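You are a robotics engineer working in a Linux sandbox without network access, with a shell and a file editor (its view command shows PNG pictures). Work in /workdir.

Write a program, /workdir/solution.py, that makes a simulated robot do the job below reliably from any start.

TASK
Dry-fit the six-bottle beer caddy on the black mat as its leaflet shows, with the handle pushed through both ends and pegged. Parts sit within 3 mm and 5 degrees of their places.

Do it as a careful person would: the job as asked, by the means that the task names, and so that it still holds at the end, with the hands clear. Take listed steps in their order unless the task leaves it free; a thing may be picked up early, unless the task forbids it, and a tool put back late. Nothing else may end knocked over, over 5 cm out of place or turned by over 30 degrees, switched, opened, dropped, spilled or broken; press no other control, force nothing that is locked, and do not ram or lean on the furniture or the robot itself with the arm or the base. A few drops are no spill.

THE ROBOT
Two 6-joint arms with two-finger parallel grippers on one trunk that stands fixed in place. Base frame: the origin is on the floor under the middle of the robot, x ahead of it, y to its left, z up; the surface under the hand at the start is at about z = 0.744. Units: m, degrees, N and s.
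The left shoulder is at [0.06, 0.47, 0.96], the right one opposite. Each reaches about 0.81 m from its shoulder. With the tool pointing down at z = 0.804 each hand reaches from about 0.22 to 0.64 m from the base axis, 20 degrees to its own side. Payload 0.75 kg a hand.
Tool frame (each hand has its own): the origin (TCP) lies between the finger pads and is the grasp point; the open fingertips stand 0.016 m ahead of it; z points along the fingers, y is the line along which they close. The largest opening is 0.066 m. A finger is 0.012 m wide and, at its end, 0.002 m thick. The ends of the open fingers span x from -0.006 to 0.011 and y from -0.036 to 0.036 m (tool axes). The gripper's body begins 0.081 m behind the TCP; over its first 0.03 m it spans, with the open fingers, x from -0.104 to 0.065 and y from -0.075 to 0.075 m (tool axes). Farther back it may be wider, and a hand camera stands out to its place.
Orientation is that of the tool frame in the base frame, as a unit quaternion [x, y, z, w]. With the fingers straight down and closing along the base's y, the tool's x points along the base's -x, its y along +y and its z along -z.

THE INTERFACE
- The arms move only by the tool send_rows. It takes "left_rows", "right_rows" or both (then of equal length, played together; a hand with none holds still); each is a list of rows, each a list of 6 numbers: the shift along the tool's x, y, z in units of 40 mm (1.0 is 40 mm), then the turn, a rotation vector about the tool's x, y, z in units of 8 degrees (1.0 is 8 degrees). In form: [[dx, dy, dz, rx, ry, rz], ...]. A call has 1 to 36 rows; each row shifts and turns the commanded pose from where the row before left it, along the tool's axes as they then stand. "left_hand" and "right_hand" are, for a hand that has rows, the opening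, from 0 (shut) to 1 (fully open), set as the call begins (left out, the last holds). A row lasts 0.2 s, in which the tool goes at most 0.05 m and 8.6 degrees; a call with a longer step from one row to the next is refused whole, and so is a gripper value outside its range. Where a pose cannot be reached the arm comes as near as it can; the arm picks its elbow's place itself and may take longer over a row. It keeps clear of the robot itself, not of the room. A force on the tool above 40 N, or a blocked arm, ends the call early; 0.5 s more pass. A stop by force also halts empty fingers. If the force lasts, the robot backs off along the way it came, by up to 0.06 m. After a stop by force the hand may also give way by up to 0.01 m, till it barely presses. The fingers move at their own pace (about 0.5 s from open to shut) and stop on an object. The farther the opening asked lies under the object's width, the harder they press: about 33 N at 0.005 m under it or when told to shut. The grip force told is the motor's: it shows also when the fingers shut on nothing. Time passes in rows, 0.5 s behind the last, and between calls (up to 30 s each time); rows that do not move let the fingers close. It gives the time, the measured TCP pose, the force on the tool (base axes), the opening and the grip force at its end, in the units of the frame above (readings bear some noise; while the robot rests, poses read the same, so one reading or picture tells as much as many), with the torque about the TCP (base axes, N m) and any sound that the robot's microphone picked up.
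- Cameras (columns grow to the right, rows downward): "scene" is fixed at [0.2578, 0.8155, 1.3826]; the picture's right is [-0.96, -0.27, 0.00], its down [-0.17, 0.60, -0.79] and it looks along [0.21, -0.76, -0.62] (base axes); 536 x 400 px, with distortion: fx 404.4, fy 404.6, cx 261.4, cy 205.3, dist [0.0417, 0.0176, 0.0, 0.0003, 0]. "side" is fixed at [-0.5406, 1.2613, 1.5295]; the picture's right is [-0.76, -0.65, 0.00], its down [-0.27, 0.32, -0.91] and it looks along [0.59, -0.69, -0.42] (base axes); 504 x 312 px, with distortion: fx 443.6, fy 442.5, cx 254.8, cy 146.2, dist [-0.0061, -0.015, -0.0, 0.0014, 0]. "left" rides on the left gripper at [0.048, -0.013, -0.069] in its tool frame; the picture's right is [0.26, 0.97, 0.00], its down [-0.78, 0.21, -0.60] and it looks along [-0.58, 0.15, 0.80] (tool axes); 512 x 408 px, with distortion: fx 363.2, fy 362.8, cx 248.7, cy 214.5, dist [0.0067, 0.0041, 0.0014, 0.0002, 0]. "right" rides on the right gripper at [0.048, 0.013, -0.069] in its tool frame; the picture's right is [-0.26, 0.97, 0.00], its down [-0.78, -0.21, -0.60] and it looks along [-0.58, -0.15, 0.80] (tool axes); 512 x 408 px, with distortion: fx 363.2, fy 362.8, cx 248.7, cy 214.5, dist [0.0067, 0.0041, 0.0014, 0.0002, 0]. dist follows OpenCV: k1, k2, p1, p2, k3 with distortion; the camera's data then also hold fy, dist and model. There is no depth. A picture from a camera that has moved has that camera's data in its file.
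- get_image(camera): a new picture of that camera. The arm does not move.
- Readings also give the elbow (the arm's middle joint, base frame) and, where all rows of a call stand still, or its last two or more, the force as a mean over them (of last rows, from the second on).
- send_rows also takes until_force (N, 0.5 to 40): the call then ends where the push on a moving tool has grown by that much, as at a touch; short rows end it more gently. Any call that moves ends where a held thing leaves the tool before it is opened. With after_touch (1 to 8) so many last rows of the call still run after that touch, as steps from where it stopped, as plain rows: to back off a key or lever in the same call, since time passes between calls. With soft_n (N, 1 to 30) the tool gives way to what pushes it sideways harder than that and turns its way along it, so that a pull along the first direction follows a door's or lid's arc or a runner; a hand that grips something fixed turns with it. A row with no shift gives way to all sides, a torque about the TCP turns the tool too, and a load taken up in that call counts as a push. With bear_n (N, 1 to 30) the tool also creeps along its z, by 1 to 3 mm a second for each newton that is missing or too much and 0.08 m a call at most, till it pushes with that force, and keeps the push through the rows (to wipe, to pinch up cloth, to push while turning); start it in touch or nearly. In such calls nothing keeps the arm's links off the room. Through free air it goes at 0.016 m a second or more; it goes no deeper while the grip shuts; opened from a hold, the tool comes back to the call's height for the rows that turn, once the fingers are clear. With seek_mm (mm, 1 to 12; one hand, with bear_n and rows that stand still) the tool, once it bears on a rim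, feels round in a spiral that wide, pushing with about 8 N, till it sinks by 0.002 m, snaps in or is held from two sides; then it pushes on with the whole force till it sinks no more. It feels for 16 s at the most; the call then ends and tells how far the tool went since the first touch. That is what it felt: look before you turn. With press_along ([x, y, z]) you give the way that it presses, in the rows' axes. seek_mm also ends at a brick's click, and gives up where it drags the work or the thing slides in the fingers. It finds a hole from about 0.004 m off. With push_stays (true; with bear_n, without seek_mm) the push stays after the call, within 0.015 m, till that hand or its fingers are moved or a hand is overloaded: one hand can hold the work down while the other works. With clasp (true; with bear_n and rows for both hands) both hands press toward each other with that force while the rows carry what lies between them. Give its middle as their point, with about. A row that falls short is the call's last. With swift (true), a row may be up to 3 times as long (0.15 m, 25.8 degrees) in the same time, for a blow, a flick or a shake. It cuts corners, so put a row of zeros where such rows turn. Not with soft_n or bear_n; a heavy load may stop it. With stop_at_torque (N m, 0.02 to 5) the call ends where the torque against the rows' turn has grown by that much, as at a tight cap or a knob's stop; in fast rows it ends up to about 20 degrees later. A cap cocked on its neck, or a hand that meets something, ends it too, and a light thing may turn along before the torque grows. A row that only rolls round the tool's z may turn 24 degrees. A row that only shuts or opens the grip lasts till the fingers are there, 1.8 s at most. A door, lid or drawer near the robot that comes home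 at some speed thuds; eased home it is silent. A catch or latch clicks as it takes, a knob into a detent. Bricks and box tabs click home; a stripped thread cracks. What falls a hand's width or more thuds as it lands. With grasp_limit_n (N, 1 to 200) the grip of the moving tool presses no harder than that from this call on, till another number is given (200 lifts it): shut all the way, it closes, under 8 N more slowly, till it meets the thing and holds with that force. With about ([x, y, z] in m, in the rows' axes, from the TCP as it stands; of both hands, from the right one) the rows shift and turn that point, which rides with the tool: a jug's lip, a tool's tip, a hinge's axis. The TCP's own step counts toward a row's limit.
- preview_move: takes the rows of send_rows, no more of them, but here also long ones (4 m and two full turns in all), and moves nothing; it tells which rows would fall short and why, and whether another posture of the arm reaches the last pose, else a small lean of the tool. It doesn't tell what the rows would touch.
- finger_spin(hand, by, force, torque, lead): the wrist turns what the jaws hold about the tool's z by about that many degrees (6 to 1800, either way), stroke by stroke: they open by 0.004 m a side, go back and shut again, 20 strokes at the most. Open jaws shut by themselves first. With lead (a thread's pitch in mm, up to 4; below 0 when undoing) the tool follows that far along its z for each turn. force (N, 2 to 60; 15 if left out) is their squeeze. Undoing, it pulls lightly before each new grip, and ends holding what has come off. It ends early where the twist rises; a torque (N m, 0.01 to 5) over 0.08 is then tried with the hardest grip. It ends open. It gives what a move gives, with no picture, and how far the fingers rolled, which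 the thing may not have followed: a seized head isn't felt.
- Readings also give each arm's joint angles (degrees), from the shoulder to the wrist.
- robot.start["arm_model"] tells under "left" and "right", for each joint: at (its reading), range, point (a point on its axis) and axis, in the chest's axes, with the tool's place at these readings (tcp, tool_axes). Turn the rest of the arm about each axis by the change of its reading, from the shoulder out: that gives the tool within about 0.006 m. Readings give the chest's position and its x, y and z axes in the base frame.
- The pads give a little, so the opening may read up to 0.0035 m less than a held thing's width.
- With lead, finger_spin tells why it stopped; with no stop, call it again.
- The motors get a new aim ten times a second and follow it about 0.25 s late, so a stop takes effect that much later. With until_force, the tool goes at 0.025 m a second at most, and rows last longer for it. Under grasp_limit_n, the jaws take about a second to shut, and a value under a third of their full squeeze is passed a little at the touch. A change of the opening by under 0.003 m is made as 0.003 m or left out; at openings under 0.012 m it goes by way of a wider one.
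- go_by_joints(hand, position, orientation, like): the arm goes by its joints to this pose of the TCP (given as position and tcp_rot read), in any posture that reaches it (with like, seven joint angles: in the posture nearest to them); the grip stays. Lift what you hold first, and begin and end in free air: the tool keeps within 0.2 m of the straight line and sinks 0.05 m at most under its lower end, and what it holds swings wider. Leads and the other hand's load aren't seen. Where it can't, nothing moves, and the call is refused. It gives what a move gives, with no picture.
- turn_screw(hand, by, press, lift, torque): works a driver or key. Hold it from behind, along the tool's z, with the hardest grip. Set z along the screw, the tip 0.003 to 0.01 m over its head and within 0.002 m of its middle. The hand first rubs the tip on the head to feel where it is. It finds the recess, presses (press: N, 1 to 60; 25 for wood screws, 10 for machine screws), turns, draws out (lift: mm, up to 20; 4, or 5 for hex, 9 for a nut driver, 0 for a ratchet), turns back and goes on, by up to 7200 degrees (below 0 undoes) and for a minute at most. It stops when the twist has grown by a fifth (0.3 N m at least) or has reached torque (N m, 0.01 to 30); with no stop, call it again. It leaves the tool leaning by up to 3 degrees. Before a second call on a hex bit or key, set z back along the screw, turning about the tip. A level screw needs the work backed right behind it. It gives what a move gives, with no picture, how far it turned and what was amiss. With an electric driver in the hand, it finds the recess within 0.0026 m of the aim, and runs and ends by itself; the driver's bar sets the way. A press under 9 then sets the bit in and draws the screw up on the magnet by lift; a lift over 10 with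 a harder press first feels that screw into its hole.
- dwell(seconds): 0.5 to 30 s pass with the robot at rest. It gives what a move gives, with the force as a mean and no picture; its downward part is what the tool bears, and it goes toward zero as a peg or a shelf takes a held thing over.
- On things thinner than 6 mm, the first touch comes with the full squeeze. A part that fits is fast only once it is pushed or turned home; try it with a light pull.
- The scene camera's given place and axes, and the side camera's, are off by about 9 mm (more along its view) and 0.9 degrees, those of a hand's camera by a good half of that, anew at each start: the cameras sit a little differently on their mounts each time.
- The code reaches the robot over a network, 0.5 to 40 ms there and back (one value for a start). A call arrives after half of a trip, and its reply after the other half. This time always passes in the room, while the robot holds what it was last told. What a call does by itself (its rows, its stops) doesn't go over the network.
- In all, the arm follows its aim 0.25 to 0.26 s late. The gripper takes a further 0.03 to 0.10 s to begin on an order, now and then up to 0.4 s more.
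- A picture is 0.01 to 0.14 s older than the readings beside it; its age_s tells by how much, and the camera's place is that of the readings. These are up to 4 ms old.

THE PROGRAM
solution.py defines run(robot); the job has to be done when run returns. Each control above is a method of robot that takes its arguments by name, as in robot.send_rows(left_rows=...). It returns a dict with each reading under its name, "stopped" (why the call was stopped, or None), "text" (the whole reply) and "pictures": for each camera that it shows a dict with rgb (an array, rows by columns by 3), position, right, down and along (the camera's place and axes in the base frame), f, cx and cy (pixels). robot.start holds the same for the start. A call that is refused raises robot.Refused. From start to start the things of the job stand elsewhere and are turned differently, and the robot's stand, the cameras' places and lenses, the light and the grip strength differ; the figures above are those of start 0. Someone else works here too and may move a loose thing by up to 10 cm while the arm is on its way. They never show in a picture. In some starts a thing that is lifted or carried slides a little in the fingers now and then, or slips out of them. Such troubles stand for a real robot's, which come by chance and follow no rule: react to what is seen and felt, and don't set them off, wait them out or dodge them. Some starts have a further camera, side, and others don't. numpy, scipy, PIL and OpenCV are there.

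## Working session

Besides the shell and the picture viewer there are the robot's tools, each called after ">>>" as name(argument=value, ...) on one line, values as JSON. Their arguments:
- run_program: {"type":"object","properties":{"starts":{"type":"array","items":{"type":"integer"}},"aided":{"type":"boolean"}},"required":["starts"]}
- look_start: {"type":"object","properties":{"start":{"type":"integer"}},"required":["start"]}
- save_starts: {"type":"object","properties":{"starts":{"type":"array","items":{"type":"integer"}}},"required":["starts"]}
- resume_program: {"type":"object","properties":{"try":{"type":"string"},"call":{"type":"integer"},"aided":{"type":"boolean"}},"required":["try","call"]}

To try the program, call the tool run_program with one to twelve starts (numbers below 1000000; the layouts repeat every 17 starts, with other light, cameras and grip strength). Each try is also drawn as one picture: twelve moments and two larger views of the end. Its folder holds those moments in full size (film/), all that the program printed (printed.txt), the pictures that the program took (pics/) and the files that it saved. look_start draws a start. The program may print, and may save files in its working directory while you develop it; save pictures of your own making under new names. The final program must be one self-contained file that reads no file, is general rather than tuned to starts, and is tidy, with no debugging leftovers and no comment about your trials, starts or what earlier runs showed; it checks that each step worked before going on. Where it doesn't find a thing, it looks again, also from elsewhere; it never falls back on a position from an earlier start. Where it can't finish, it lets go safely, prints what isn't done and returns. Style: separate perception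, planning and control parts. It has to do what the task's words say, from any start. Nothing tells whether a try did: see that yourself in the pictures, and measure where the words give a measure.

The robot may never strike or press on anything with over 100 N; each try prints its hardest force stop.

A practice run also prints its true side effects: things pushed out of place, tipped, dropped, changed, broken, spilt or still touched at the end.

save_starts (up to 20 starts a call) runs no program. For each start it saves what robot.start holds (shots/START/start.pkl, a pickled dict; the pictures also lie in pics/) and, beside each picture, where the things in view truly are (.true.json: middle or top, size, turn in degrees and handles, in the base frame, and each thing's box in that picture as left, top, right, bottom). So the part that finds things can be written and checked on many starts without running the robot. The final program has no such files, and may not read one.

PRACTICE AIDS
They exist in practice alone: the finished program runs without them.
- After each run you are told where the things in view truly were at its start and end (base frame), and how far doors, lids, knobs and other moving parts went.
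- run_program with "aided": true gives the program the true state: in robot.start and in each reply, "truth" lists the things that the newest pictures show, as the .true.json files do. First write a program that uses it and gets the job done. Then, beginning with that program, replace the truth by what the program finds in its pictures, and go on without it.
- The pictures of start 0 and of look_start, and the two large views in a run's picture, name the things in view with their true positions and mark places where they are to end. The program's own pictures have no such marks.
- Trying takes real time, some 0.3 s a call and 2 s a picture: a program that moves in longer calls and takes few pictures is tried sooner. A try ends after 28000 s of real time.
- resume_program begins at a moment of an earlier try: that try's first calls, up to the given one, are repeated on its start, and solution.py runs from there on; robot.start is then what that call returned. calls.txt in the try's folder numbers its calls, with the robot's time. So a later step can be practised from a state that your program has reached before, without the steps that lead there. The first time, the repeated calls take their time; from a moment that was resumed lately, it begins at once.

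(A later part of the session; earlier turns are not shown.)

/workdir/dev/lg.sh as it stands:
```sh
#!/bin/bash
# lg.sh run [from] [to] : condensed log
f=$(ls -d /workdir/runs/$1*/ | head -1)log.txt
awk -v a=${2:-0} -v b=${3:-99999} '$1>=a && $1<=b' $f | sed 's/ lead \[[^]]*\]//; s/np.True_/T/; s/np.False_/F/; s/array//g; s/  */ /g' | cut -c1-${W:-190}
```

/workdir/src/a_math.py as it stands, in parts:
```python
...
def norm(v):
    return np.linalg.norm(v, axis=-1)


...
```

```bash
cd /workdir && for f in runs/02[0-7]_*/log.txt; do grep -A3 " settle \[" $f | python3 -c "
import sys,re,numpy as np
L=sys.stdin.read().split('\n')
for i,l in enumerate(L):
    if ' settle [' in l:
        x=[float(a) for a in re.findall(r'-?\d+\.\d*',l.split('[')[1])]
        if np.linalg.norm(x[:3])>11.5: print('$f'[5:16],l[:100],'|',L[i+1][12:90].strip())
"; done
```

```text
020_start13  383   333     settle [ -0.9  -4.6 -13.6  -0.3   1.   -0.1] | TEXT ['stops so far: 2, the hardest at 40 N'] None
020_start13  393   340     settle [ -0.2  -3.3 -11.7  -0.8   0.9  -0. ] | TEXT ['stops so far: 2, the hardest at 40 N'] None
020_start13  413   356     settle [ -0.5  -4.2 -14.8  -1.2   0.9   0. ] | TEXT ['stops so far: 2, the hardest at 40 N'] None
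020_start13  426   365     settle [ -0.3  -3.1 -11.7  -0.7   1.1  -0.1] | TEXT ['stops so far: 2, the hardest at 40 N'] None
020_start13  436   372     settle [  0.1  -3.7 -11.9  -0.6   0.8  -0.1] | TEXT ['stops so far: 2, the hardest at 40 N'] None
020_start13  454   386     settle [ -0.2  -3.8 -11.8  -1.    0.8  -0.2] | TEXT ['stops so far: 2, the hardest at 40 N'] None
022_start35  891  1343     settle [ -21.   -40.6   29.1 -121.1  -11.9   -0.7] | TEXT ['left hand out of reach, approached as far as the arm can: row 4 (r
022_start35  941  1415     settle [  3.1   5.   17.6 -15.6   1.2   2.6] | TEXT ['right hand out of reach, approached as far as the arm can: row 2 (
022_start35 1197  1804     settle [ -2.5  -2.7 -22.   -1.8   1.3  -0. ] | settle TROUBLE the left hand does not get to where it is sent
022_start35 1209  1818     settle [ -2.1  -0.3 -22.2  -1.5   1.    0.2] | settle TROUBLE the left hand does not get to where it is sent
022_start35 1222  1835     settle [ -1.1  -1.9 -22.3  -1.2   0.8   0.2] | settle TROUBLE the left hand does not get to where it is sent
022_start35 1234  1850     settle [ -2.1  -2.1 -22.2  -1.3   1.1   0.1] | settle TROUBLE the left hand does not get to where it is sent
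022_start35 1246  1863     settle [ -1.9  -1.9 -22.7  -1.4   1.1  -0.2] | settle TROUBLE the left hand does not get to where it is sent
022_start35 1262  1884     settle [ -2.5  -2.4 -22.7  -1.6   1.3  -0. ] | settle TROUBLE the left hand does not get to where it is sent
024_start44  763  1098     settle [ 2.4 -1.9 13.1 -0.   2.9  0.3] | settle -> [ 2.1  1.  -3.7  0.5 -0.1 -0.2]
027_start44  828   680     settle [101.3   0.9  -0.5   0.9   0.5   2.4] | settle TROUBLE the right hand does not get to where it is sent
027_start44  852   726     settle [-101.7   -0.8   -2.9    0.9    0.6    1.4] | settle TROUBLE the right hand does not get to where it is sent
027_start44  865   752     settle [-14.  -14.8  -2.8  -1.7  -0.9   3.4] | settle -> [-4.4 -5.1 -1.9 -0.7 -0.7  1.4]
```

>>> resume_program(try="024_start44", call=629)

```text
start 44: the program ran to its end; ended at 1614 s after 175 calls; force stops 0; side effects: none; picture: runs/028_start44/film.png
truly, at the start (base frame, m): caddy floor middle [0.552, -0.002, 0.751], turned -90.0 degrees; end panel middle [0.505, -0.332, 0.874], turned 0.0 degrees; pale slat middle [0.419, 0.395, 0.763], turned 0.0 degrees; red slat middle [0.419, 0.227, 0.763], turned 0.0 degrees; pale slat middle [0.419, 0.311, 0.763], turned 0.0 degrees; top rail middle [0.347, -0.002, 0.757], turned -90.0 degrees; short divider middle [0.505, -0.207, 0.781], turned 0.0 degrees; handle peg middle [0.522, 0.423, 0.766], turned 19.0 degrees; end panel middle [0.505, -0.395, 0.874], turned 0.0 degrees; pale slat middle [0.419, 0.353, 0.763], turned 0.0 degrees; red slat middle [0.419, 0.185, 0.763], turned 0.0 degrees; pale slat middle [0.419, 0.269, 0.763], turned 0.0 degrees; top rail middle [0.406, 0.002, 0.757], turned -85.0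 degrees; short divider middle [0.505, -0.267, 0.781], turned 0.0 degrees; handle peg middle [0.639, 0.206, 0.766], turned -126.0 degrees; long divider middle [0.335, -0.292, 0.786], turned -90.0 degrees
truly, at the end (base frame, m): caddy floor middle [0.551, -0.002, 0.751], turned -93.0 degrees; end panel middle [0.544, -0.114, 0.872], turned -3.0 degrees; pale slat middle [0.475, 0.003, 0.837], turned 87.0 degrees; red slat middle [0.475, 0.003, 0.811], turned 87.0 degrees; pale slat middle [0.475, 0.002, 0.785], turned 87.0 degrees; top rail middle [0.466, 0.003, 0.855], turned -93.0 degrees; short divider middle [0.548, -0.038, 0.795], turned -4.0 degrees; handle peg middle [0.544, -0.128, 0.984], turned -68.0 degrees; end panel middle [0.558, 0.11, 0.872], turned 177.0 degrees; pale slat middle [0.627, -0.006, 0.837], turned 87.0 degrees; red slat middle [0.627, -0.006, 0.811], turned 87.0 degrees; pale slat middle [0.627, -0.006, 0.785], turned 87.0 degrees; top rail middle [0.635, -0.007, 0.855], turned -93.0 degrees; short divider middle [0.553, 0.035, 0.795], turned -4.0 degrees; handle peg middle [0.559, 0.126, 0.984], turned 175.0 degrees; long divider middle [0.551, -0.002, 0.792], turned 87.0 degrees
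The caddy is assembled.
calls 804 wait 192 total 255
```

```bash
cd /workdir && cat dev/k.sh; dev/k.sh 028_start44 | cut -c1-190
```

```text
#!/bin/bash
# k.sh run [from] [to] : key lines of the log
W=${W:-150} /workdir/dev/lg.sh $1 $2 $3 | grep -v "TEXT ..stops so far[^,]*, the hardest at [0-9]* N.. None\|glide TROUBLE\|send TROUBLE" | grep "TROUBLE\| fit \|remainder\|adopt\|take [a-z]\|seek\|CHECK\|TEXT\|regain.*True\|END" | sed "s/remainder ->/rem/; s/fitting /f/; s/ of [0-9.]* astray/ a/; s/^ *\([0-9]*\) *[0-9]* */\1 /"
629 CHECKPOINT 15 handle 629
629 take handle0 right c[-35. 0. -0.] tilt 23 head 89 q[ 56. 34. 102. 27. 28. -55.] cost 0.3
637 fit handle0 f0.0 right c[-35. -0. 0.] tilt 22 head 84 q[ 27. 38. 49. 19. 81. -60.] cost 3.1
658 rem 0.7 a 2.4 off [ 0.7 -1.1 -0.1 -0.3 -0.9 -0.5]
660 rem 1.5 a 2.2 off [ 1.5 -0.6 1. -0.6 0.5 -0.2]
662 rem 4.3 a 2.0 off [ 4.2 -1.2 -0.4 -0.5 -0.6 -0.4]
664 rem 6.2 a 2.8 off [ 6.2 -0. -1.6 -0. -0.5 -0. ]
666 rem 5.6 a 8.9 off [ 5.4 0.1 -2.6 -0.5 -2.4 -0.3]
668 rem 1.2 a 8.2 off [ 1.1 0.4 -2.3 -0.6 -2.2 -0.6]
671 regain -> ('end_panel0', True)
671 regain -> ('floor0', True)
671 fit -> (([108.9, -1.1, -1.2, -1.3, -0.7, -1. ]), 'floor', ([ 0.7, -2.9, 0.7, 0.3, 0. , -2.4]))
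671 take handle0 right c[-78. 0. -0.] tilt 89 head 18 q[ 52. 37. 89. -131. 48. 52.] cost 3.0
681 fit handle0 f0.0 right c[-78. 2. 0.] tilt 91 head 18 q[ 58. 56. 54. -112. 44. 28.] cost 3.1
696 rem 2.3 a 2.7 off [ 2.3 1.5 -1.6 -0.8 0.3 0.3]
698 rem 1.7 a 1.9 off [ 1.7 1. -1.2 -0.6 0.1 0.3]
700 rem 8.0 a 2.6 off [ 8. 1.4 -1.5 0.3 -0.2 -0.2]
702 rem 4.0 a 3.1 off [ 4. 1.7 -2.2 0.7 -0.1 -0.1]
704 regain -> ('end_panel1', True)
709 rem -0.2 a 0.8 off [-0.2 0.1 0.3 -0.1 0.3 0. ]
712 fit -> (([-0.2, -0.1, 0.4, 0.9, -0.3, -0.2]), 'floor', ([ 0.6, -0.1, 0.7, 0.3, 0. , -3.3]))
712 adopt -> ('handle0', T, ([-0.2, -0.1, 0.4, 0.9, -0.3, -0.2]))
712 CHECKPOINT 16 peg 712
712 adopt -> ('handle0', T, ([-0.2, -0.1, 0.4, 0.9, -0.3, -0.2]))
712 take peg0 left c[-0. 0. 19.] tilt 51 head 42 q[ 24. 35. 111. -82. 46. 135.] cost 0.0
721 take peg0 right c[0. 0. 7.] tilt 109 head 111 q[ 48. 39. 74. 119. 74. 88.] cost 17.3
732 take peg0 left c[ 0. 0. 19.] tilt 87 head -8 q[ 71. 40. 92. -107. 68. -94.] cost 9.7
742 fit peg0 f1.0 left c[-0. 1. 18.] tilt 91 head -34 q[ 57. 55. 46. -116. 26. 117.] cost 8.3
756 rem -2.4 a 1.3 off [ 1.2 0.8 -2.4 -0.3 0.3 -0.3]
758 rem 3.2 a 1.1 off [ 0.1 0.7 3.3 0.9 -0.6 -0. ]
760 rem -1.3 a 1.5 off [ 0.5 1.2 -1.3 0.4 -0.3 -0.1]
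762 rem -2.5 a 0.6 off [-0.3 0.7 -2.5 -0.5 0.1 0.4]
765 fit -> (([ 0.5, 0.3, 1.2, -0.7, 0.1, -0. ]), 'floor', ([-0.1, -0.6, 0.7, 0.3, 0. , -3.3]))
765 adopt -> ('peg0', T, ([ 0.5, 0.3, 1.2, -0.7, 0.1, -0. ]))
765 CHECKPOINT 17 peg 765
765 adopt -> ('handle0', T, ([ 0.2, -0.1, 0.3, 0.8, -0.3, -0.2]))
765 take peg1 left c[ 0. 0. 19.] tilt 61 head -4 q[ 32. 50. 85. -117. 28. 134.] cost 0.3
773 fit peg1 f1.0 left c[ 0. 1. 19.] tilt 60 head -64 q[ 24. 24. 82. 62. 39. -79.] cost 4.5
790 rem -0.9 a 0.6 off [-0. 0.5 -0.9 0.2 0.3 -0.1]
792 rem 0.6 a 1.1 off [ 0.2 0.8 0.6 0.4 -0.6 0. ]
794 rem 0.3 a 2.1 off [-1.4 1.6 0.3 -0. 0. 0.3]
797 fit -> (([-1. , 1.1, -0. , -3.8, -0.5, 0. ]), 'floor', ([-0.3, -1.2, 0.7, 0.3, 0. , -3.3]))
797 adopt -> ('peg1', T, ([-1. , 1.1, -0. , -3.8, -0.5, 0. ]))
797 CHECKPOINT 18 inspect 797
804 END floor0 [ 0.1 -1.8 0.7 0.3 0. -3.4] trust [3. 3.]
804 END end_panel0 [ 0.2 -0.3 0.6 -0.1 0.1 0.1] trust [3. 3.]
804 END end_panel1 [ 0.3 0.1 0.2 -0.1 -0. 0. ] trust [3. 3.]
804 END long_divider0 [-0.5 0.1 -0.2 -0. -0.1 0. ] trust [3. 3.]
804 END short_divider0 [-0.8 -0.4 0.3 -0.5 -0. -1.1] trust [3. 2.88]
804 END short_divider1 [-0.7 0.7 0.3 -0.3 0. -0.1] trust [3. 3.]
804 END red_slat0 [-0.7 0.8 0.6 0.9 0.2 0.2] trust [3. 3.]
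804 END red_slat1 [-0.4 0.3 0.7 -1.1 -0.1 0. ] trust [3. 3.]
804 END pale_slat0 [-0.6 0.3 1.2 -0.4 0.1 0.1] trust [3. 3.]
804 END pale_slat1 [-0.2 0.2 0.9 0. -0.2 0.1] trust [3. 3.]
804 END pale_slat2 [-0.6 0.1 0.5 3. 0.1 0. ] trust [3. 3.]
804 END pale_slat3 [ 0.2 0.7 0.5 -0.3 -0.1 -0.1] trust [3. 3.]
804 END top_rail0 [-0.1 0.3 0.2 -0.6 0.1 0.1] trust [3. 3.]
804 END top_rail1 [-0.1 0.1 0.2 -0.7 0. 0.1] trust [3. 3.]
804 END handle0 [-1.6 0.7 0.2 -1.4 -0.1 -0.3] trust [3. 3.]
804 END peg0 [-1. -0. 0.8 0.8 0.1 -0. ] trust [3. 3.]
804 END peg1 [-1.3 1.4 0.3 -1.7 -0.2 0. ] trust [2.8 3. ]
```

View /workdir/runs/028_start44/film.png

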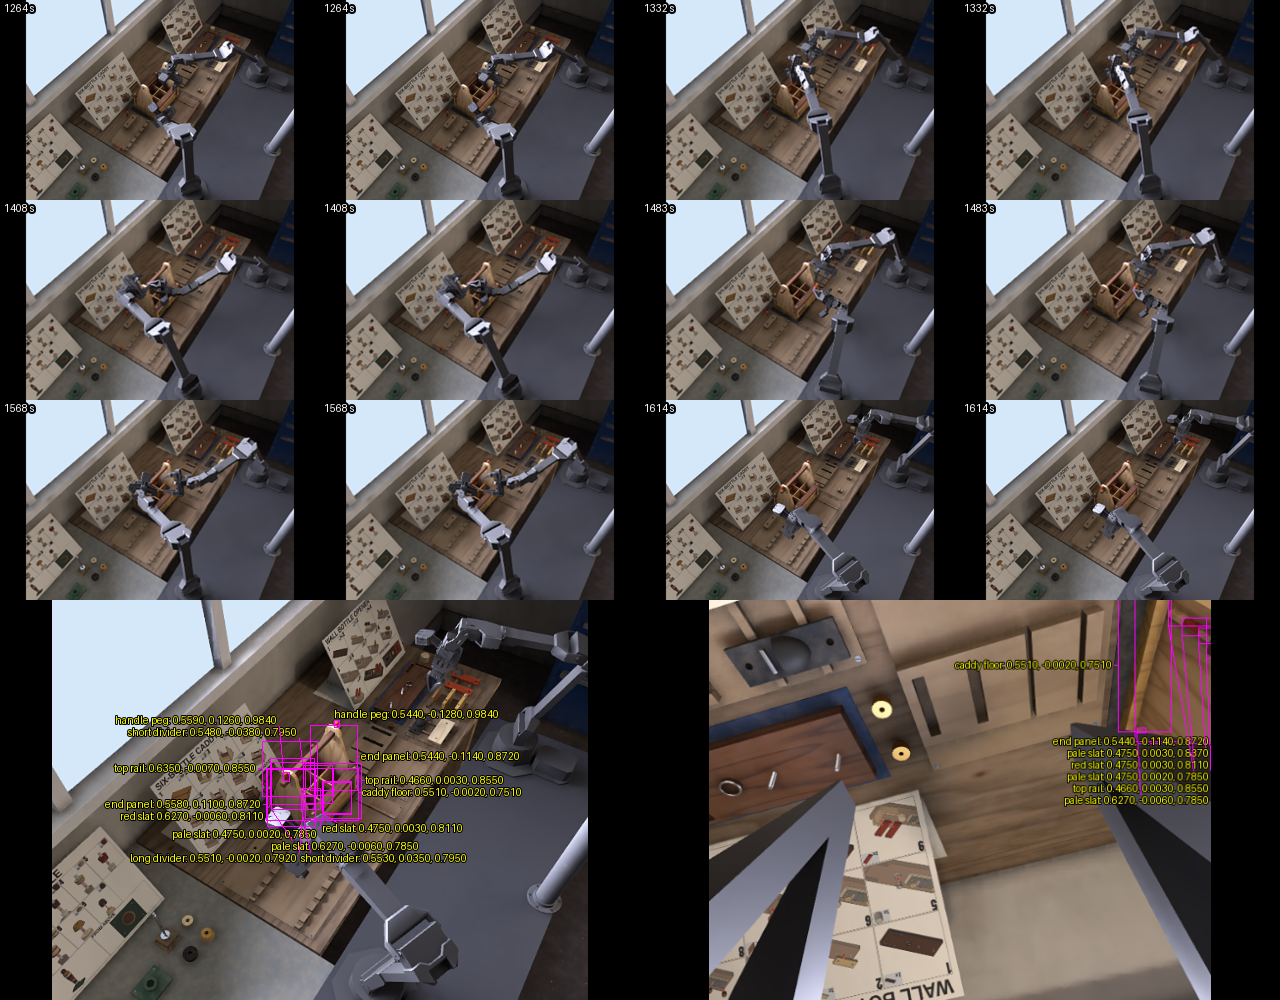

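```bash
cd /workdir && echo "dict()" > dev/cfg && cp solution.py sol_dev_028.py
```

```text
(no output)
```

>>> run_program(starts=[102,111,113,115])

```text
start 102: the program ran to its end; ended at 1185 s after 770 calls; force stops 0; side effects: none; picture: runs/029_start102/film.png
truly, at the start (base frame, m): caddy floor middle [0.552, -0.002, 0.751], turned -90.0 degrees; end panel middle [0.505, -0.332, 0.874], turned 0.0 degrees; pale slat middle [0.419, 0.395, 0.763], turned 0.0 degrees; red slat middle [0.419, 0.226, 0.763], turned 0.0 degrees; pale slat middle [0.419, 0.311, 0.763], turned 0.0 degrees; top rail middle [0.35, -0.002, 0.757], turned -90.0 degrees; short divider middle [0.505, -0.207, 0.781], turned 0.0 degrees; handle peg middle [0.581, 0.373, 0.77], turned -92.0 degrees; end panel middle [0.505, -0.396, 0.874], turned 0.0 degrees; pale slat middle [0.413, 0.436, 0.753], turned -4.0 degrees; red slat middle [0.419, 0.185, 0.763], turned 0.0 degrees; pale slat middle [0.419, 0.269, 0.763], turned 0.0 degrees; top rail middle [0.412, -0.002, 0.757], turned -90.0 degrees; short divider middle [0.505, -0.267, 0.781], turned 0.0 degrees; handle peg middle [0.586, 0.175, 0.77], turned 101.0 degrees; long divider middle [0.335, -0.293, 0.786], turned -90.0 degrees
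truly, at the end (base frame, m): caddy floor middle [0.548, -0.002, 0.751], turned -94.0 degrees; end panel middle [0.541, -0.114, 0.872], turned -4.0 degrees; pale slat middle [0.419, 0.395, 0.763], turned 0.0 degrees; red slat middle [0.419, 0.226, 0.763], turned 0.0 degrees; pale slat middle [0.419, 0.311, 0.763], turned 0.0 degrees; top rail middle [0.35, -0.002, 0.757], turned -90.0 degrees; short divider middle [0.518, -0.162, 0.775], turned 0.0 degrees; handle peg middle [0.581, 0.373, 0.77], turned -92.0 degrees; end panel middle [0.555, 0.11, 0.872], turned 177.0 degrees; pale slat middle [0.413, 0.436, 0.753], turned -4.0 degrees; red slat middle [0.419, 0.185, 0.763], turned 0.0 degrees; pale slat middle [0.419, 0.269, 0.763], turned 0.0 degrees; top rail middle [0.412, -0.002, 0.757], turned -90.0 degrees; short divider middle [0.505, -0.267, 0.781], turned 0.0 degrees; handle peg middle [0.586, 0.175, 0.77], turned 101.0 degrees; long divider middle [0.591, -0.004, 0.763], turned 87.0 degrees
Trouble: the short divider does not go in
Trouble: the short divider does not go in
Trouble: the short divider does not go in
Trouble: the short divider does not go in
Trouble: the short divider has shifted too far in the fingers
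Trouble: the short divider does not go in
Trouble: the short divider has shifted too far in the fingers
Trouble: the short divider does not go in
Trouble: the short divider does not go in
Trouble: the short divider has shifted too far in the fingers
Giving up: too many tries have failed
Not done: one short divider is not fitted; one short divider is not fitted; one red slat is not fitted; one red slat is not fitted; one pale slat is not fitted; one pale slat is not fitted; one pale slat is not fitted; one pale slat is not fitted; one top rail is not fitted; one top rail is not fitted; one handle is not fitted; one peg is not fitted; one peg is not fitted
calls 770 wait 520 total 878

start 111: the program ran to its end; ended at 599 s after 298 calls; force stops 0; side effects: none; picture: runs/029_start111/film.png
truly, at the start (base frame, m): caddy floor middle [0.552, -0.002, 0.751], turned -90.0 degrees; end panel middle [0.505, -0.332, 0.874], turned 0.0 degrees; pale slat middle [0.419, 0.395, 0.763], turned 0.0 degrees; red slat middle [0.419, 0.226, 0.763], turned 0.0 degrees; pale slat middle [0.419, 0.311, 0.763], turned 0.0 degrees; top rail middle [0.35, -0.002, 0.757], turned -90.0 degrees; short divider middle [0.505, -0.207, 0.781], turned 0.0 degrees; handle peg middle [0.584, 0.298, 0.772], turned 129.0 degrees; end panel middle [0.505, -0.396, 0.874], turned 0.0 degrees; pale slat middle [0.419, 0.353, 0.763], turned 0.0 degrees; red slat middle [0.481, 0.159, 0.754], turned 180.0 degrees; pale slat middle [0.419, 0.269, 0.763], turned 0.0 degrees; top rail middle [0.412, -0.002, 0.757], turned -90.0 degrees; short divider middle [0.505, -0.267, 0.781], turned 0.0 degrees; handle peg middle [0.265, 0.201, 0.766], turned -52.0 degrees; long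 divider middle [0.335, -0.293, 0.786], turned -90.0 degrees
truly, at the end (base frame, m): caddy floor middle [0.548, -0.003, 0.751], turned -93.0 degrees; end panel middle [0.541, -0.114, 0.872], turned -3.0 degrees; pale slat middle [0.419, 0.395, 0.763], turned 0.0 degrees; red slat middle [0.419, 0.226, 0.763], turned 0.0 degrees; pale slat middle [0.419, 0.311, 0.763], turned 0.0 degrees; top rail middle [0.35, -0.002, 0.757], turned -90.0 degrees; short divider middle [0.503, -0.207, 0.781], turned 0.0 degrees; handle peg middle [0.584, 0.298, 0.772], turned 129.0 degrees; end panel middle [0.554, 0.109, 0.872], turned 177.0 degrees; pale slat middle [0.419, 0.353, 0.763], turned 0.0 degrees; red slat middle [0.481, 0.159, 0.754], turned 180.0 degrees; pale slat middle [0.419, 0.269, 0.763], turned 0.0 degrees; top rail middle [0.412, -0.002, 0.757], turned -90.0 degrees; short divider middle [0.546, -0.037, 0.795], turned -4.0 degrees; handle peg middle [0.265, 0.201, 0.766], turned -52.0 degrees; long divider middle [0.548, -0.002, 0.792], turned -93.0 degrees
Trouble: the short divider slipped out of the right hand
Trouble: the short divider cannot be looked at
Trouble: no way was found to bring the short divider into its place
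Trouble: no way was found to bring the short divider into its place
Trouble: no way was found to bring the short divider into its place
Trouble: no way was found to bring the short divider into its place
Trouble: no way was found to bring the short divider into its place
Trouble: no way was found to bring the short divider into its place
Trouble: no way was found to bring the short divider into its place
Trouble: no way was found to bring the short divider into its place
Trouble: no way was found to bring the short divider into its place
Trouble: no way was found to bring the short divider into its place
Giving up: too many tries have failed
Not done: one short divider is not fitted; one red slat is not fitted; one red slat is not fitted; one pale slat is not fitted; one pale slat is not fitted; one pale slat is not fitted; one pale slat is not fitted; one top rail is not fitted; one top rail is not fitted; one handle is not fitted; one peg is not fitted; one peg is not fitted
calls 298 wait 205 total 427

start 113: the program ran to its end; ended at 1520 s after 826 calls; force stops 0; side effects: none; picture: runs/029_start113/film.png
truly, at the start (base frame, m): caddy floor middle [0.552, -0.102, 0.751], turned -90.0 degrees; end panel middle [0.505, -0.432, 0.874], turned 0.0 degrees; pale slat middle [0.419, 0.295, 0.763], turned 0.0 degrees; red slat middle [0.419, 0.127, 0.763], turned 0.0 degrees; pale slat middle [0.419, 0.211, 0.763], turned 0.0 degrees; top rail middle [0.35, -0.102, 0.757], turned -90.0 degrees; short divider middle [0.505, -0.307, 0.781], turned 0.0 degrees; handle peg middle [0.6, 0.2, 0.77], turned -99.0 degrees; end panel middle [0.505, -0.496, 0.874], turned 0.0 degrees; pale slat middle [0.419, 0.253, 0.763], turned 0.0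 degrees; red slat middle [0.419, 0.085, 0.763], turned 0.0 degrees; pale slat middle [0.419, 0.169, 0.763], turned 0.0 degrees; top rail middle [0.409, -0.102, 0.757], turned -93.0 degrees; short divider middle [0.505, -0.367, 0.781], turned 0.0 degrees; handle peg middle [0.477, 0.065, 0.765], turned -130.0 degrees; long divider middle [0.335, -0.393, 0.786], turned -90.0 degrees
truly, at the end (base frame, m): caddy floor middle [0.552, -0.103, 0.751], turned -94.0 degrees; end panel middle [0.544, -0.214, 0.872], turned -4.0 degrees; pale slat middle [0.476, -0.097, 0.837], turned 86.0 degrees; red slat middle [0.627, -0.107, 0.811], turned 86.0 degrees; pale slat middle [0.476, -0.097, 0.785], turned -94.0 degrees; top rail middle [0.467, -0.096, 0.855], turned 86.0 degrees; short divider middle [0.55, -0.138, 0.795], turned -4.0 degrees; handle peg middle [0.6, 0.2, 0.77], turned -99.0 degrees; end panel middle [0.56, 0.009, 0.872], turned 176.0 degrees; pale slat middle [0.627, -0.107, 0.837], turned 86.0 degrees; red slat middle [0.476, -0.097, 0.811], turned -94.0 degrees; pale slat middle [0.627, -0.108, 0.785], turned 86.0 degrees; top rail middle [0.636, -0.108, 0.855], turned -94.0 degrees; short divider middle [0.555, -0.066, 0.795], turned -4.0 degrees; handle peg middle [0.477, 0.082, 0.752], turned 180.0 degrees; long divider middle [0.552, -0.102, 0.792], turned 86.0 degrees
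Trouble: the red slat does not go in
Trouble: the red slat does not go in
Trouble: the red slat does not go in
Trouble: the red slat does not sit in its place
Trouble: the pale slat slipped out of the left hand
Trouble: no way was found to bring the peg into its place
Trouble: no way was found to bring the peg into its place
Trouble: no way was found to bring the peg into its place
Trouble: no way was found to bring the peg into its place
Trouble: no way was found to bring the peg into its place
Trouble: no way was found to bring the peg into its place
Trouble: no way was found to bring the peg into its place
Trouble: no way was found to bring the peg into its place
Trouble: no way was found to bring the peg into its place
Trouble: no way was found to bring the peg into its place
Giving up: too many tries have failed
Not done: one peg is not fitted; one peg is not fitted
calls 826 wait 689 total 1072

start 115: the program ran to its end; ended at 1431 s after 824 calls; force stops 0; side effects: none; picture: runs/029_start115/film.png
truly, at the start (base frame, m): caddy floor middle [0.547, -0.004, 0.751], turned -94.0 degrees; end panel middle [0.505, -0.332, 0.874], turned 0.0 degrees; pale slat middle [0.539, 0.438, 0.748], turned -17.0 degrees; red slat middle [0.417, 0.227, 0.763], turned 0.0 degrees; pale slat middle [0.419, 0.311, 0.763], turned 0.0 degrees; top rail middle [0.35, -0.002, 0.757], turned -90.0 degrees; short divider middle [0.505, -0.207, 0.781], turned 0.0 degrees; handle peg middle [0.58, 0.33, 0.77], turned -52.0 degrees; end panel middle [0.505, -0.396, 0.874], turned 0.0 degrees; pale slat middle [0.419, 0.353, 0.763], turned 0.0 degrees; red slat middle [0.419, 0.185, 0.763], turned 0.0 degrees; pale slat middle [0.419, 0.269, 0.763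], turned 0.0 degrees; top rail middle [0.402, 0.003, 0.757], turned -88.0 degrees; short divider middle [0.505, -0.267, 0.781], turned 0.0 degrees; handle peg middle [0.59, 0.212, 0.772], turned -90.0 degrees; long divider middle [0.335, -0.293, 0.786], turned -90.0 degrees
truly, at the end (base frame, m): caddy floor middle [0.553, -0.003, 0.751], turned -93.0 degrees; end panel middle [0.547, -0.115, 0.872], turned -3.0 degrees; pale slat middle [0.478, 0.002, 0.837], turned -93.0 degrees; red slat middle [0.478, 0.002, 0.811], turned 87.0 degrees; pale slat middle [0.477, 0.002, 0.785], turned 87.0 degrees; top rail middle [0.469, 0.002, 0.856], turned -93.0 degrees; short divider middle [0.551, -0.038, 0.795], turned -4.0 degrees; handle peg middle [0.546, -0.131, 0.985], turned -32.0 degrees; end panel middle [0.56, 0.109, 0.872], turned 177.0 degrees; pale slat middle [0.63, -0.007, 0.837], turned 87.0 degrees; red slat middle [0.629, -0.007, 0.811], turned 87.0 degrees; pale slat middle [0.629, -0.008, 0.785], turned 87.0 degrees; top rail middle [0.638, -0.008, 0.856], turned -93.0 degrees; short divider middle [0.556, 0.033, 0.795], turned 176.0 degrees; handle peg middle [0.56, 0.123, 0.984], turned -86.0 degrees; long divider middle [0.553, -0.002, 0.792], turned 87.0 degrees
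Trouble: the pale slat does not go in
The caddy is assembled.
calls 824 wait 659 total 1002
```

```bash
cd /workdir && dev/k.sh 029_start102 0 330 | cut -c1-170
```

```text
0 CHECKPOINT 0 survey 0
0 regain -> ('end_panel0', True)
10 seek pale_slat2
17 seek -> (False, '[414. 438. 752.] x[-1. 0.07 -0. ] z[ 0. 0.02 -1. ]')
17 seek peg0
19 seek -> (False, '[587. 175. 767.] x[-0.85 -0.53 -0.02] z[-0. -0.04 1. ]')
19 seek peg1
23 seek -> (False, '[582. 375. 770.] x[ 0.88 -0.47 0.01] z[-0.02 -0.01 1. ]')
23 CHECKPOINT 1 set_floor 23
23 take floor0 right c[125. 0. -3.] tilt 23 head 0 q[ 40. 53. 65. -20. 46. 51.] cost 199.4
40 take floor0 left c[-125. 0. -3.] tilt 37 head -3 q[ 43. 49. 80. -50. 31. 79.] cost 161.1
59 take floor0 right c[125. 0. -3.] tilt 37 head -3 q[ 45. 49. 79. -51. 36. 86.] cost 163.0
75 CHECKPOINT 2 end panel 75
75 take end_panel0 right c[ 0. 0. 160.] tilt 74 head -3 q[ 31. 15. 136. -136. 51. -21.] cost 0.0
78 regain -> ('end_panel0', True)
85 fit end_panel0 f0.0 right c[ 2. -0. 161.] tilt 76 head -4 q[ 53. 38. 92. -100. 56. -51.] cost 0.9
96 rem 6.3 a 4.7 off [ 2.1 4.1 6.1 1. -0.5 -0.1]
110 rem 4.9 a 1.1 off [ 1. 0.6 4.9 -0.7 -0.3 0.1]
116 rem 1.8 a 0.7 off [ 0.3 -0.5 1.8 -0. -0.1 -0.2]
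118 rem 1.4 a 1.2 off [ 0.2 -1. 1.4 -0.5 0. 0.3]
121 fit -> (([ 0.7, -0.2, 0. , 0.4, -0.2, -0.3]), 'floor', ([-0.2, -0.2, -0.5, -0.2, -0. , -4.1]))
121 adopt -> ('end_panel0', T, ([ 0.7, -0.2, 0. , 0.4, -0.2, -0.3]))
121 CHECKPOINT 3 end panel 121
121 take end_panel1 right c[ 0. -0. 190.] tilt 22 head 0 q[ 11. 7. 104. -6. 47. 14.] cost 0.2
126 regain -> ('end_panel1', True)
132 take end_panel1 left c[ 0. 0. 130.] tilt 75 head -113 q[47. 32. 82. 85. 63. 70.] cost 0.9
142 fit end_panel1 f0.0 left c[ -0. 0. 129.] tilt 75 head -4 q[ 50. 41. 94. -113. 49. -42.] cost 0.9
148 regain -> ('end_panel0', True)
152 regain -> ('red_slat0', True)
152 rem 1.8 a 0.1 off [ 0.1 -0. 1.8 0.2 0.1 -0.1]
154 rem 2.9 a 1.2 off [-0.8 -0.8 2.9 0.1 0.2 -0.2]
157 fit -> (([-0.5, -0.3, 0.4, 0.2, 0.1, 0. ]), 'floor', ([ 0.4, -0.6, -0.3, -0.2, -0. , -4. ]))
157 adopt -> ('end_panel1', T, ([-0.5, -0.3, 0.4, 0.2, 0.1, 0. ]))
157 CHECKPOINT 4 long divider 157
160 take long_divider0 right c[-23. 0. 66.] tilt 30 head -90 q[ 43. 23. 114. -23. 67. 147.] cost 0.0
167 fit long_divider0 f1.9 right c[-24. 0. 65.] tilt 35 head 57 q[ 45. 55. 54. 12. 37. -54.] cost 3.5
177 rem 1.6 a 1.4 off [-0.9 1.5 1.1 -0.4 0. -0.1]
184 fit -> (([-0.6, 0.3, 0.4, -2.3, 0.2, -0. ]), 'floor', ([-0.2, 0.1, -0.2, -0.2, -0. , -4.2]))
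184 adopt -> ('long_divider0', T, ([-0.6, 0.3, 0.4, -2.3, 0.2, -0. ]))
184 CHECKPOINT 5 short divider 184
184 take short_divider0 right c[-40. 0. 61.] tilt 60 head 0 q[ 49. 32. 121. -113. 45. 151.] cost 0.0
191 fit short_divider0 f0.0 right c[-40. 0. 61.] tilt 60 head -4 q[ 59. 52. 72. -76. 53. 112.] cost 1.2
199 rem -2.9 a 0.5 off [ 0.4 -0.3 -2.9 -0. -0.1 -0.2]
204 rem 6.6 a 3.5 off [ 4.4 0.1 6.6 0.1 -1.3 -0.4]
210 rem 6.9 a 2.6 off [ 3.2 0.2 7. -0.3 -0.9 -0.1]
216 rem 6.1 a 2.8 off [ 3.4 0.3 6.1 0. -0.8 -0.2]
221 rem 6.4 a 2.7 off [ 3.3 0.4 6.5 0.1 -0.9 -0.1]
223 fit TROUBLE the short divider does not go in
224 fit short_divider0 f0.0 right c[-42. 0. 61.] tilt 56 head -4 q[ 58. 52. 70. -70. 52. 107.] cost 1.2
235 rem -3.0 a 0.9 off [ 0.9 -0.4 -3. -0.3 -0.1 -0.2]
242 rem 6.4 a 1.4 off [ 1.8 0.9 6.4 0.5 -0.8 -0. ]
251 rem 6.6 a 2.1 off [ 2.4 0.9 6.6 0.8 -0.3 0. ]
260 rem 6.4 a 1.8 off [ 2.3 0.2 6.4 -0.2 -0.7 -0.1]
267 rem 6.2 a 0.7 off [ 1.1 -0.2 6.2 0.1 -0.7 0.2]
269 fit TROUBLE the short divider does not go in
270 fit short_divider0 f0.0 right c[-42. 0. 60.] tilt 55 head -4 q[ 58. 52. 70. -69. 51. 106.] cost 1.3
283 rem -0.4 a 1.4 off [ 1.4 0.2 -0.4 0.1 -0.2 0.1]
291 rem 5.0 a 4.2 off [ 4.7 0.5 5. 0. -0.6 -0.6]
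302 rem 0.6 a 1.6 off [0. 1.8 0.6 0.2 0.2 0.3]
304 rem 7.1 a 3.4 off [ 2.2 3.6 7.1 0.4 -0.6 0.3]
306 rem 6.7 a 4.5 off [ 3.2 4.4 6.7 -0.1 -2.4 0.1]
315 rem -1.6 a 1.5 off [ 0. -1.5 -1.6 -0. 0. 0.3]
317 rem 7.0 a 2.0 off [ 2.7 0.7 7. -0.3 -0.8 0.4]
319 rem 6.0 a 2.9 off [ 5. 2.2 6.2 -0.5 -3.4 0.2]
321 rem 6.1 a 4.0 off [ 5.4 2.6 6.3 -1.1 -4.3 0.1]
327 rem 2.6 a 1.0 off [ 0.6 1.2 2.6 0.3 -0.4 0.2]
329 rem 7.2 a 3.7 off [ 3. 3.6 7.2 0.4 -0.8 0.5]
```

```bash
cd /workdir && dev/k.sh 029_start111 170 300 | cut -c1-170 | head -60
```

```text
170 rem 4.0 a 0.8 off [ 0.5 0.5 4. 0.8 0. -0.2]
181 rem 7.3 a 2.6 off [ 1.8 -1.5 7.4 0. -0.2 -0.1]
189 rem 1.3 a 1.1 off [ 0.4 1. 1.3 0.4 0.3 -0. ]
191 rem 3.0 a 1.6 off [-1.2 -0.8 3. -0.4 0.4 0.3]
194 fit -> (([-0.2, 0.1, -0.2, -0. , 0.2, 0.3]), 'floor', ([-0. , -1.2, -0.2, -0.2, -0.1, -3.6]))
194 adopt -> ('end_panel1', T, ([-0.2, 0.1, -0.2, -0. , 0.2, 0.3]))
194 CHECKPOINT 4 long divider 194
194 take long_divider0 right c[23. 0. 66.] tilt 30 head 89 q[ 19. 11. 135. 53. 36. -115.] cost 0.0
202 fit long_divider0 f1.9 right c[23. -0. 65.] tilt 35 head 57 q[ 44. 53. 57. 13. 36. -56.] cost 3.5
211 rem 1.5 a 1.2 off [ 0.6 1.5 1.1 -0. -0.4 -0.5]
226 fit -> (([-0.1, 0.3, -0.1, 0.3, 0.2, 0.1]), 'floor', ([ 0.2, -1.7, -0.2, -0.2, -0.1, -3.7]))
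226 adopt -> ('long_divider0', T, ([-0.1, 0.3, -0.1, 0.3, 0.2, 0.1]))
226 CHECKPOINT 5 short divider 226
228 take short_divider0 right c[-40. 0. 61.] tilt 60 head -1 q[ 49. 32. 122. -114. 46. 153.] cost 0.0
237 TEXT ['stopped in row 6 (right hand): the held thing left the tool; the commanded pose is now the measured one'] stopped in row 6 (right hand
239 seek short_divider0
251 best TROUBLE there is no place to look from
251 best TROUBLE there is no place to look from
251 inspect TROUBLE the short divider cannot be looked at
251 seek TROUBLE the short divider cannot be looked at
251 seek short_divider0
266 seek -> (False, '[444. -33. 739.] x[-0. 1. -0.] z[-1. -0. 0.02]')
266 take short_divider1 right c[-40. 0. 61.] tilt 53 head -1 q[ 39. 25. 130. -119. 36. 152.] cost 0.0
274 fit short_divider1 f0.0 right c[-39. 0. 61.] tilt 53 head -4 q[ 57. 50. 73. -67. 50. 104.] cost 1.2
283 rem -2.3 a 0.3 off [ 0. -0.3 -2.3 -0. 0.3 -0. ]
284 regain -> ('top_rail0', True)
288 rem 0.7 a 0.7 off [ 0.9 -0.1 0.7 0.1 -0.3 -0. ]
290 regain -> ('short_divider0', True)
290 rem 2.3 a 1.0 off [ 0.8 0.6 2.3 0.1 0. -0.2]
293 fit -> (([ 0.6, 0.3, -0.1, -0.3, -0.2, -0.4]), 'floor', ([ 0.1, -1.1, -0. , -0.1, -0. , -3.6]))
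293 adopt -> ('short_divider1', T, ([ 0.6, 0.3, -0.1, -0.3, -0.2, -0.4]))
293 CHECKPOINT 6 short divider 293
296 plan TROUBLE no way was found to bring the short divider into its place
296 plan TROUBLE no way was found to bring the short divider into its place
296 plan TROUBLE no way was found to bring the short divider into its place
296 plan TROUBLE no way was found to bring the short divider into its place
296 plan TROUBLE no way was found to bring the short divider into its place
296 plan TROUBLE no way was found to bring the short divider into its place
296 plan TROUBLE no way was found to bring the short divider into its place
296 plan TROUBLE no way was found to bring the short divider into its place
296 plan TROUBLE no way was found to bring the short divider into its place
296 plan TROUBLE no way was found to bring the short divider into its place
298 END floor0 [-0. -1.4 -0. -0.1 -0. -3.6] trust [3. 3.]
298 END end_panel0 [-0.1 -0.5 -0. -0.2 0. -0.2] trust [3. 3.]
298 END end_panel1 [ 0.1 0.2 0.1 0.1 -0.1 0. ] trust [3. 3.]
298 END long_divider0 [-1. 0.8 0. 0.4 -0. -0.1] trust [3. 3.]
298 END short_divider1 [ 0.5 0.7 0.4 -0.2 -0.2 -0.5] trust [3. 3.]
```

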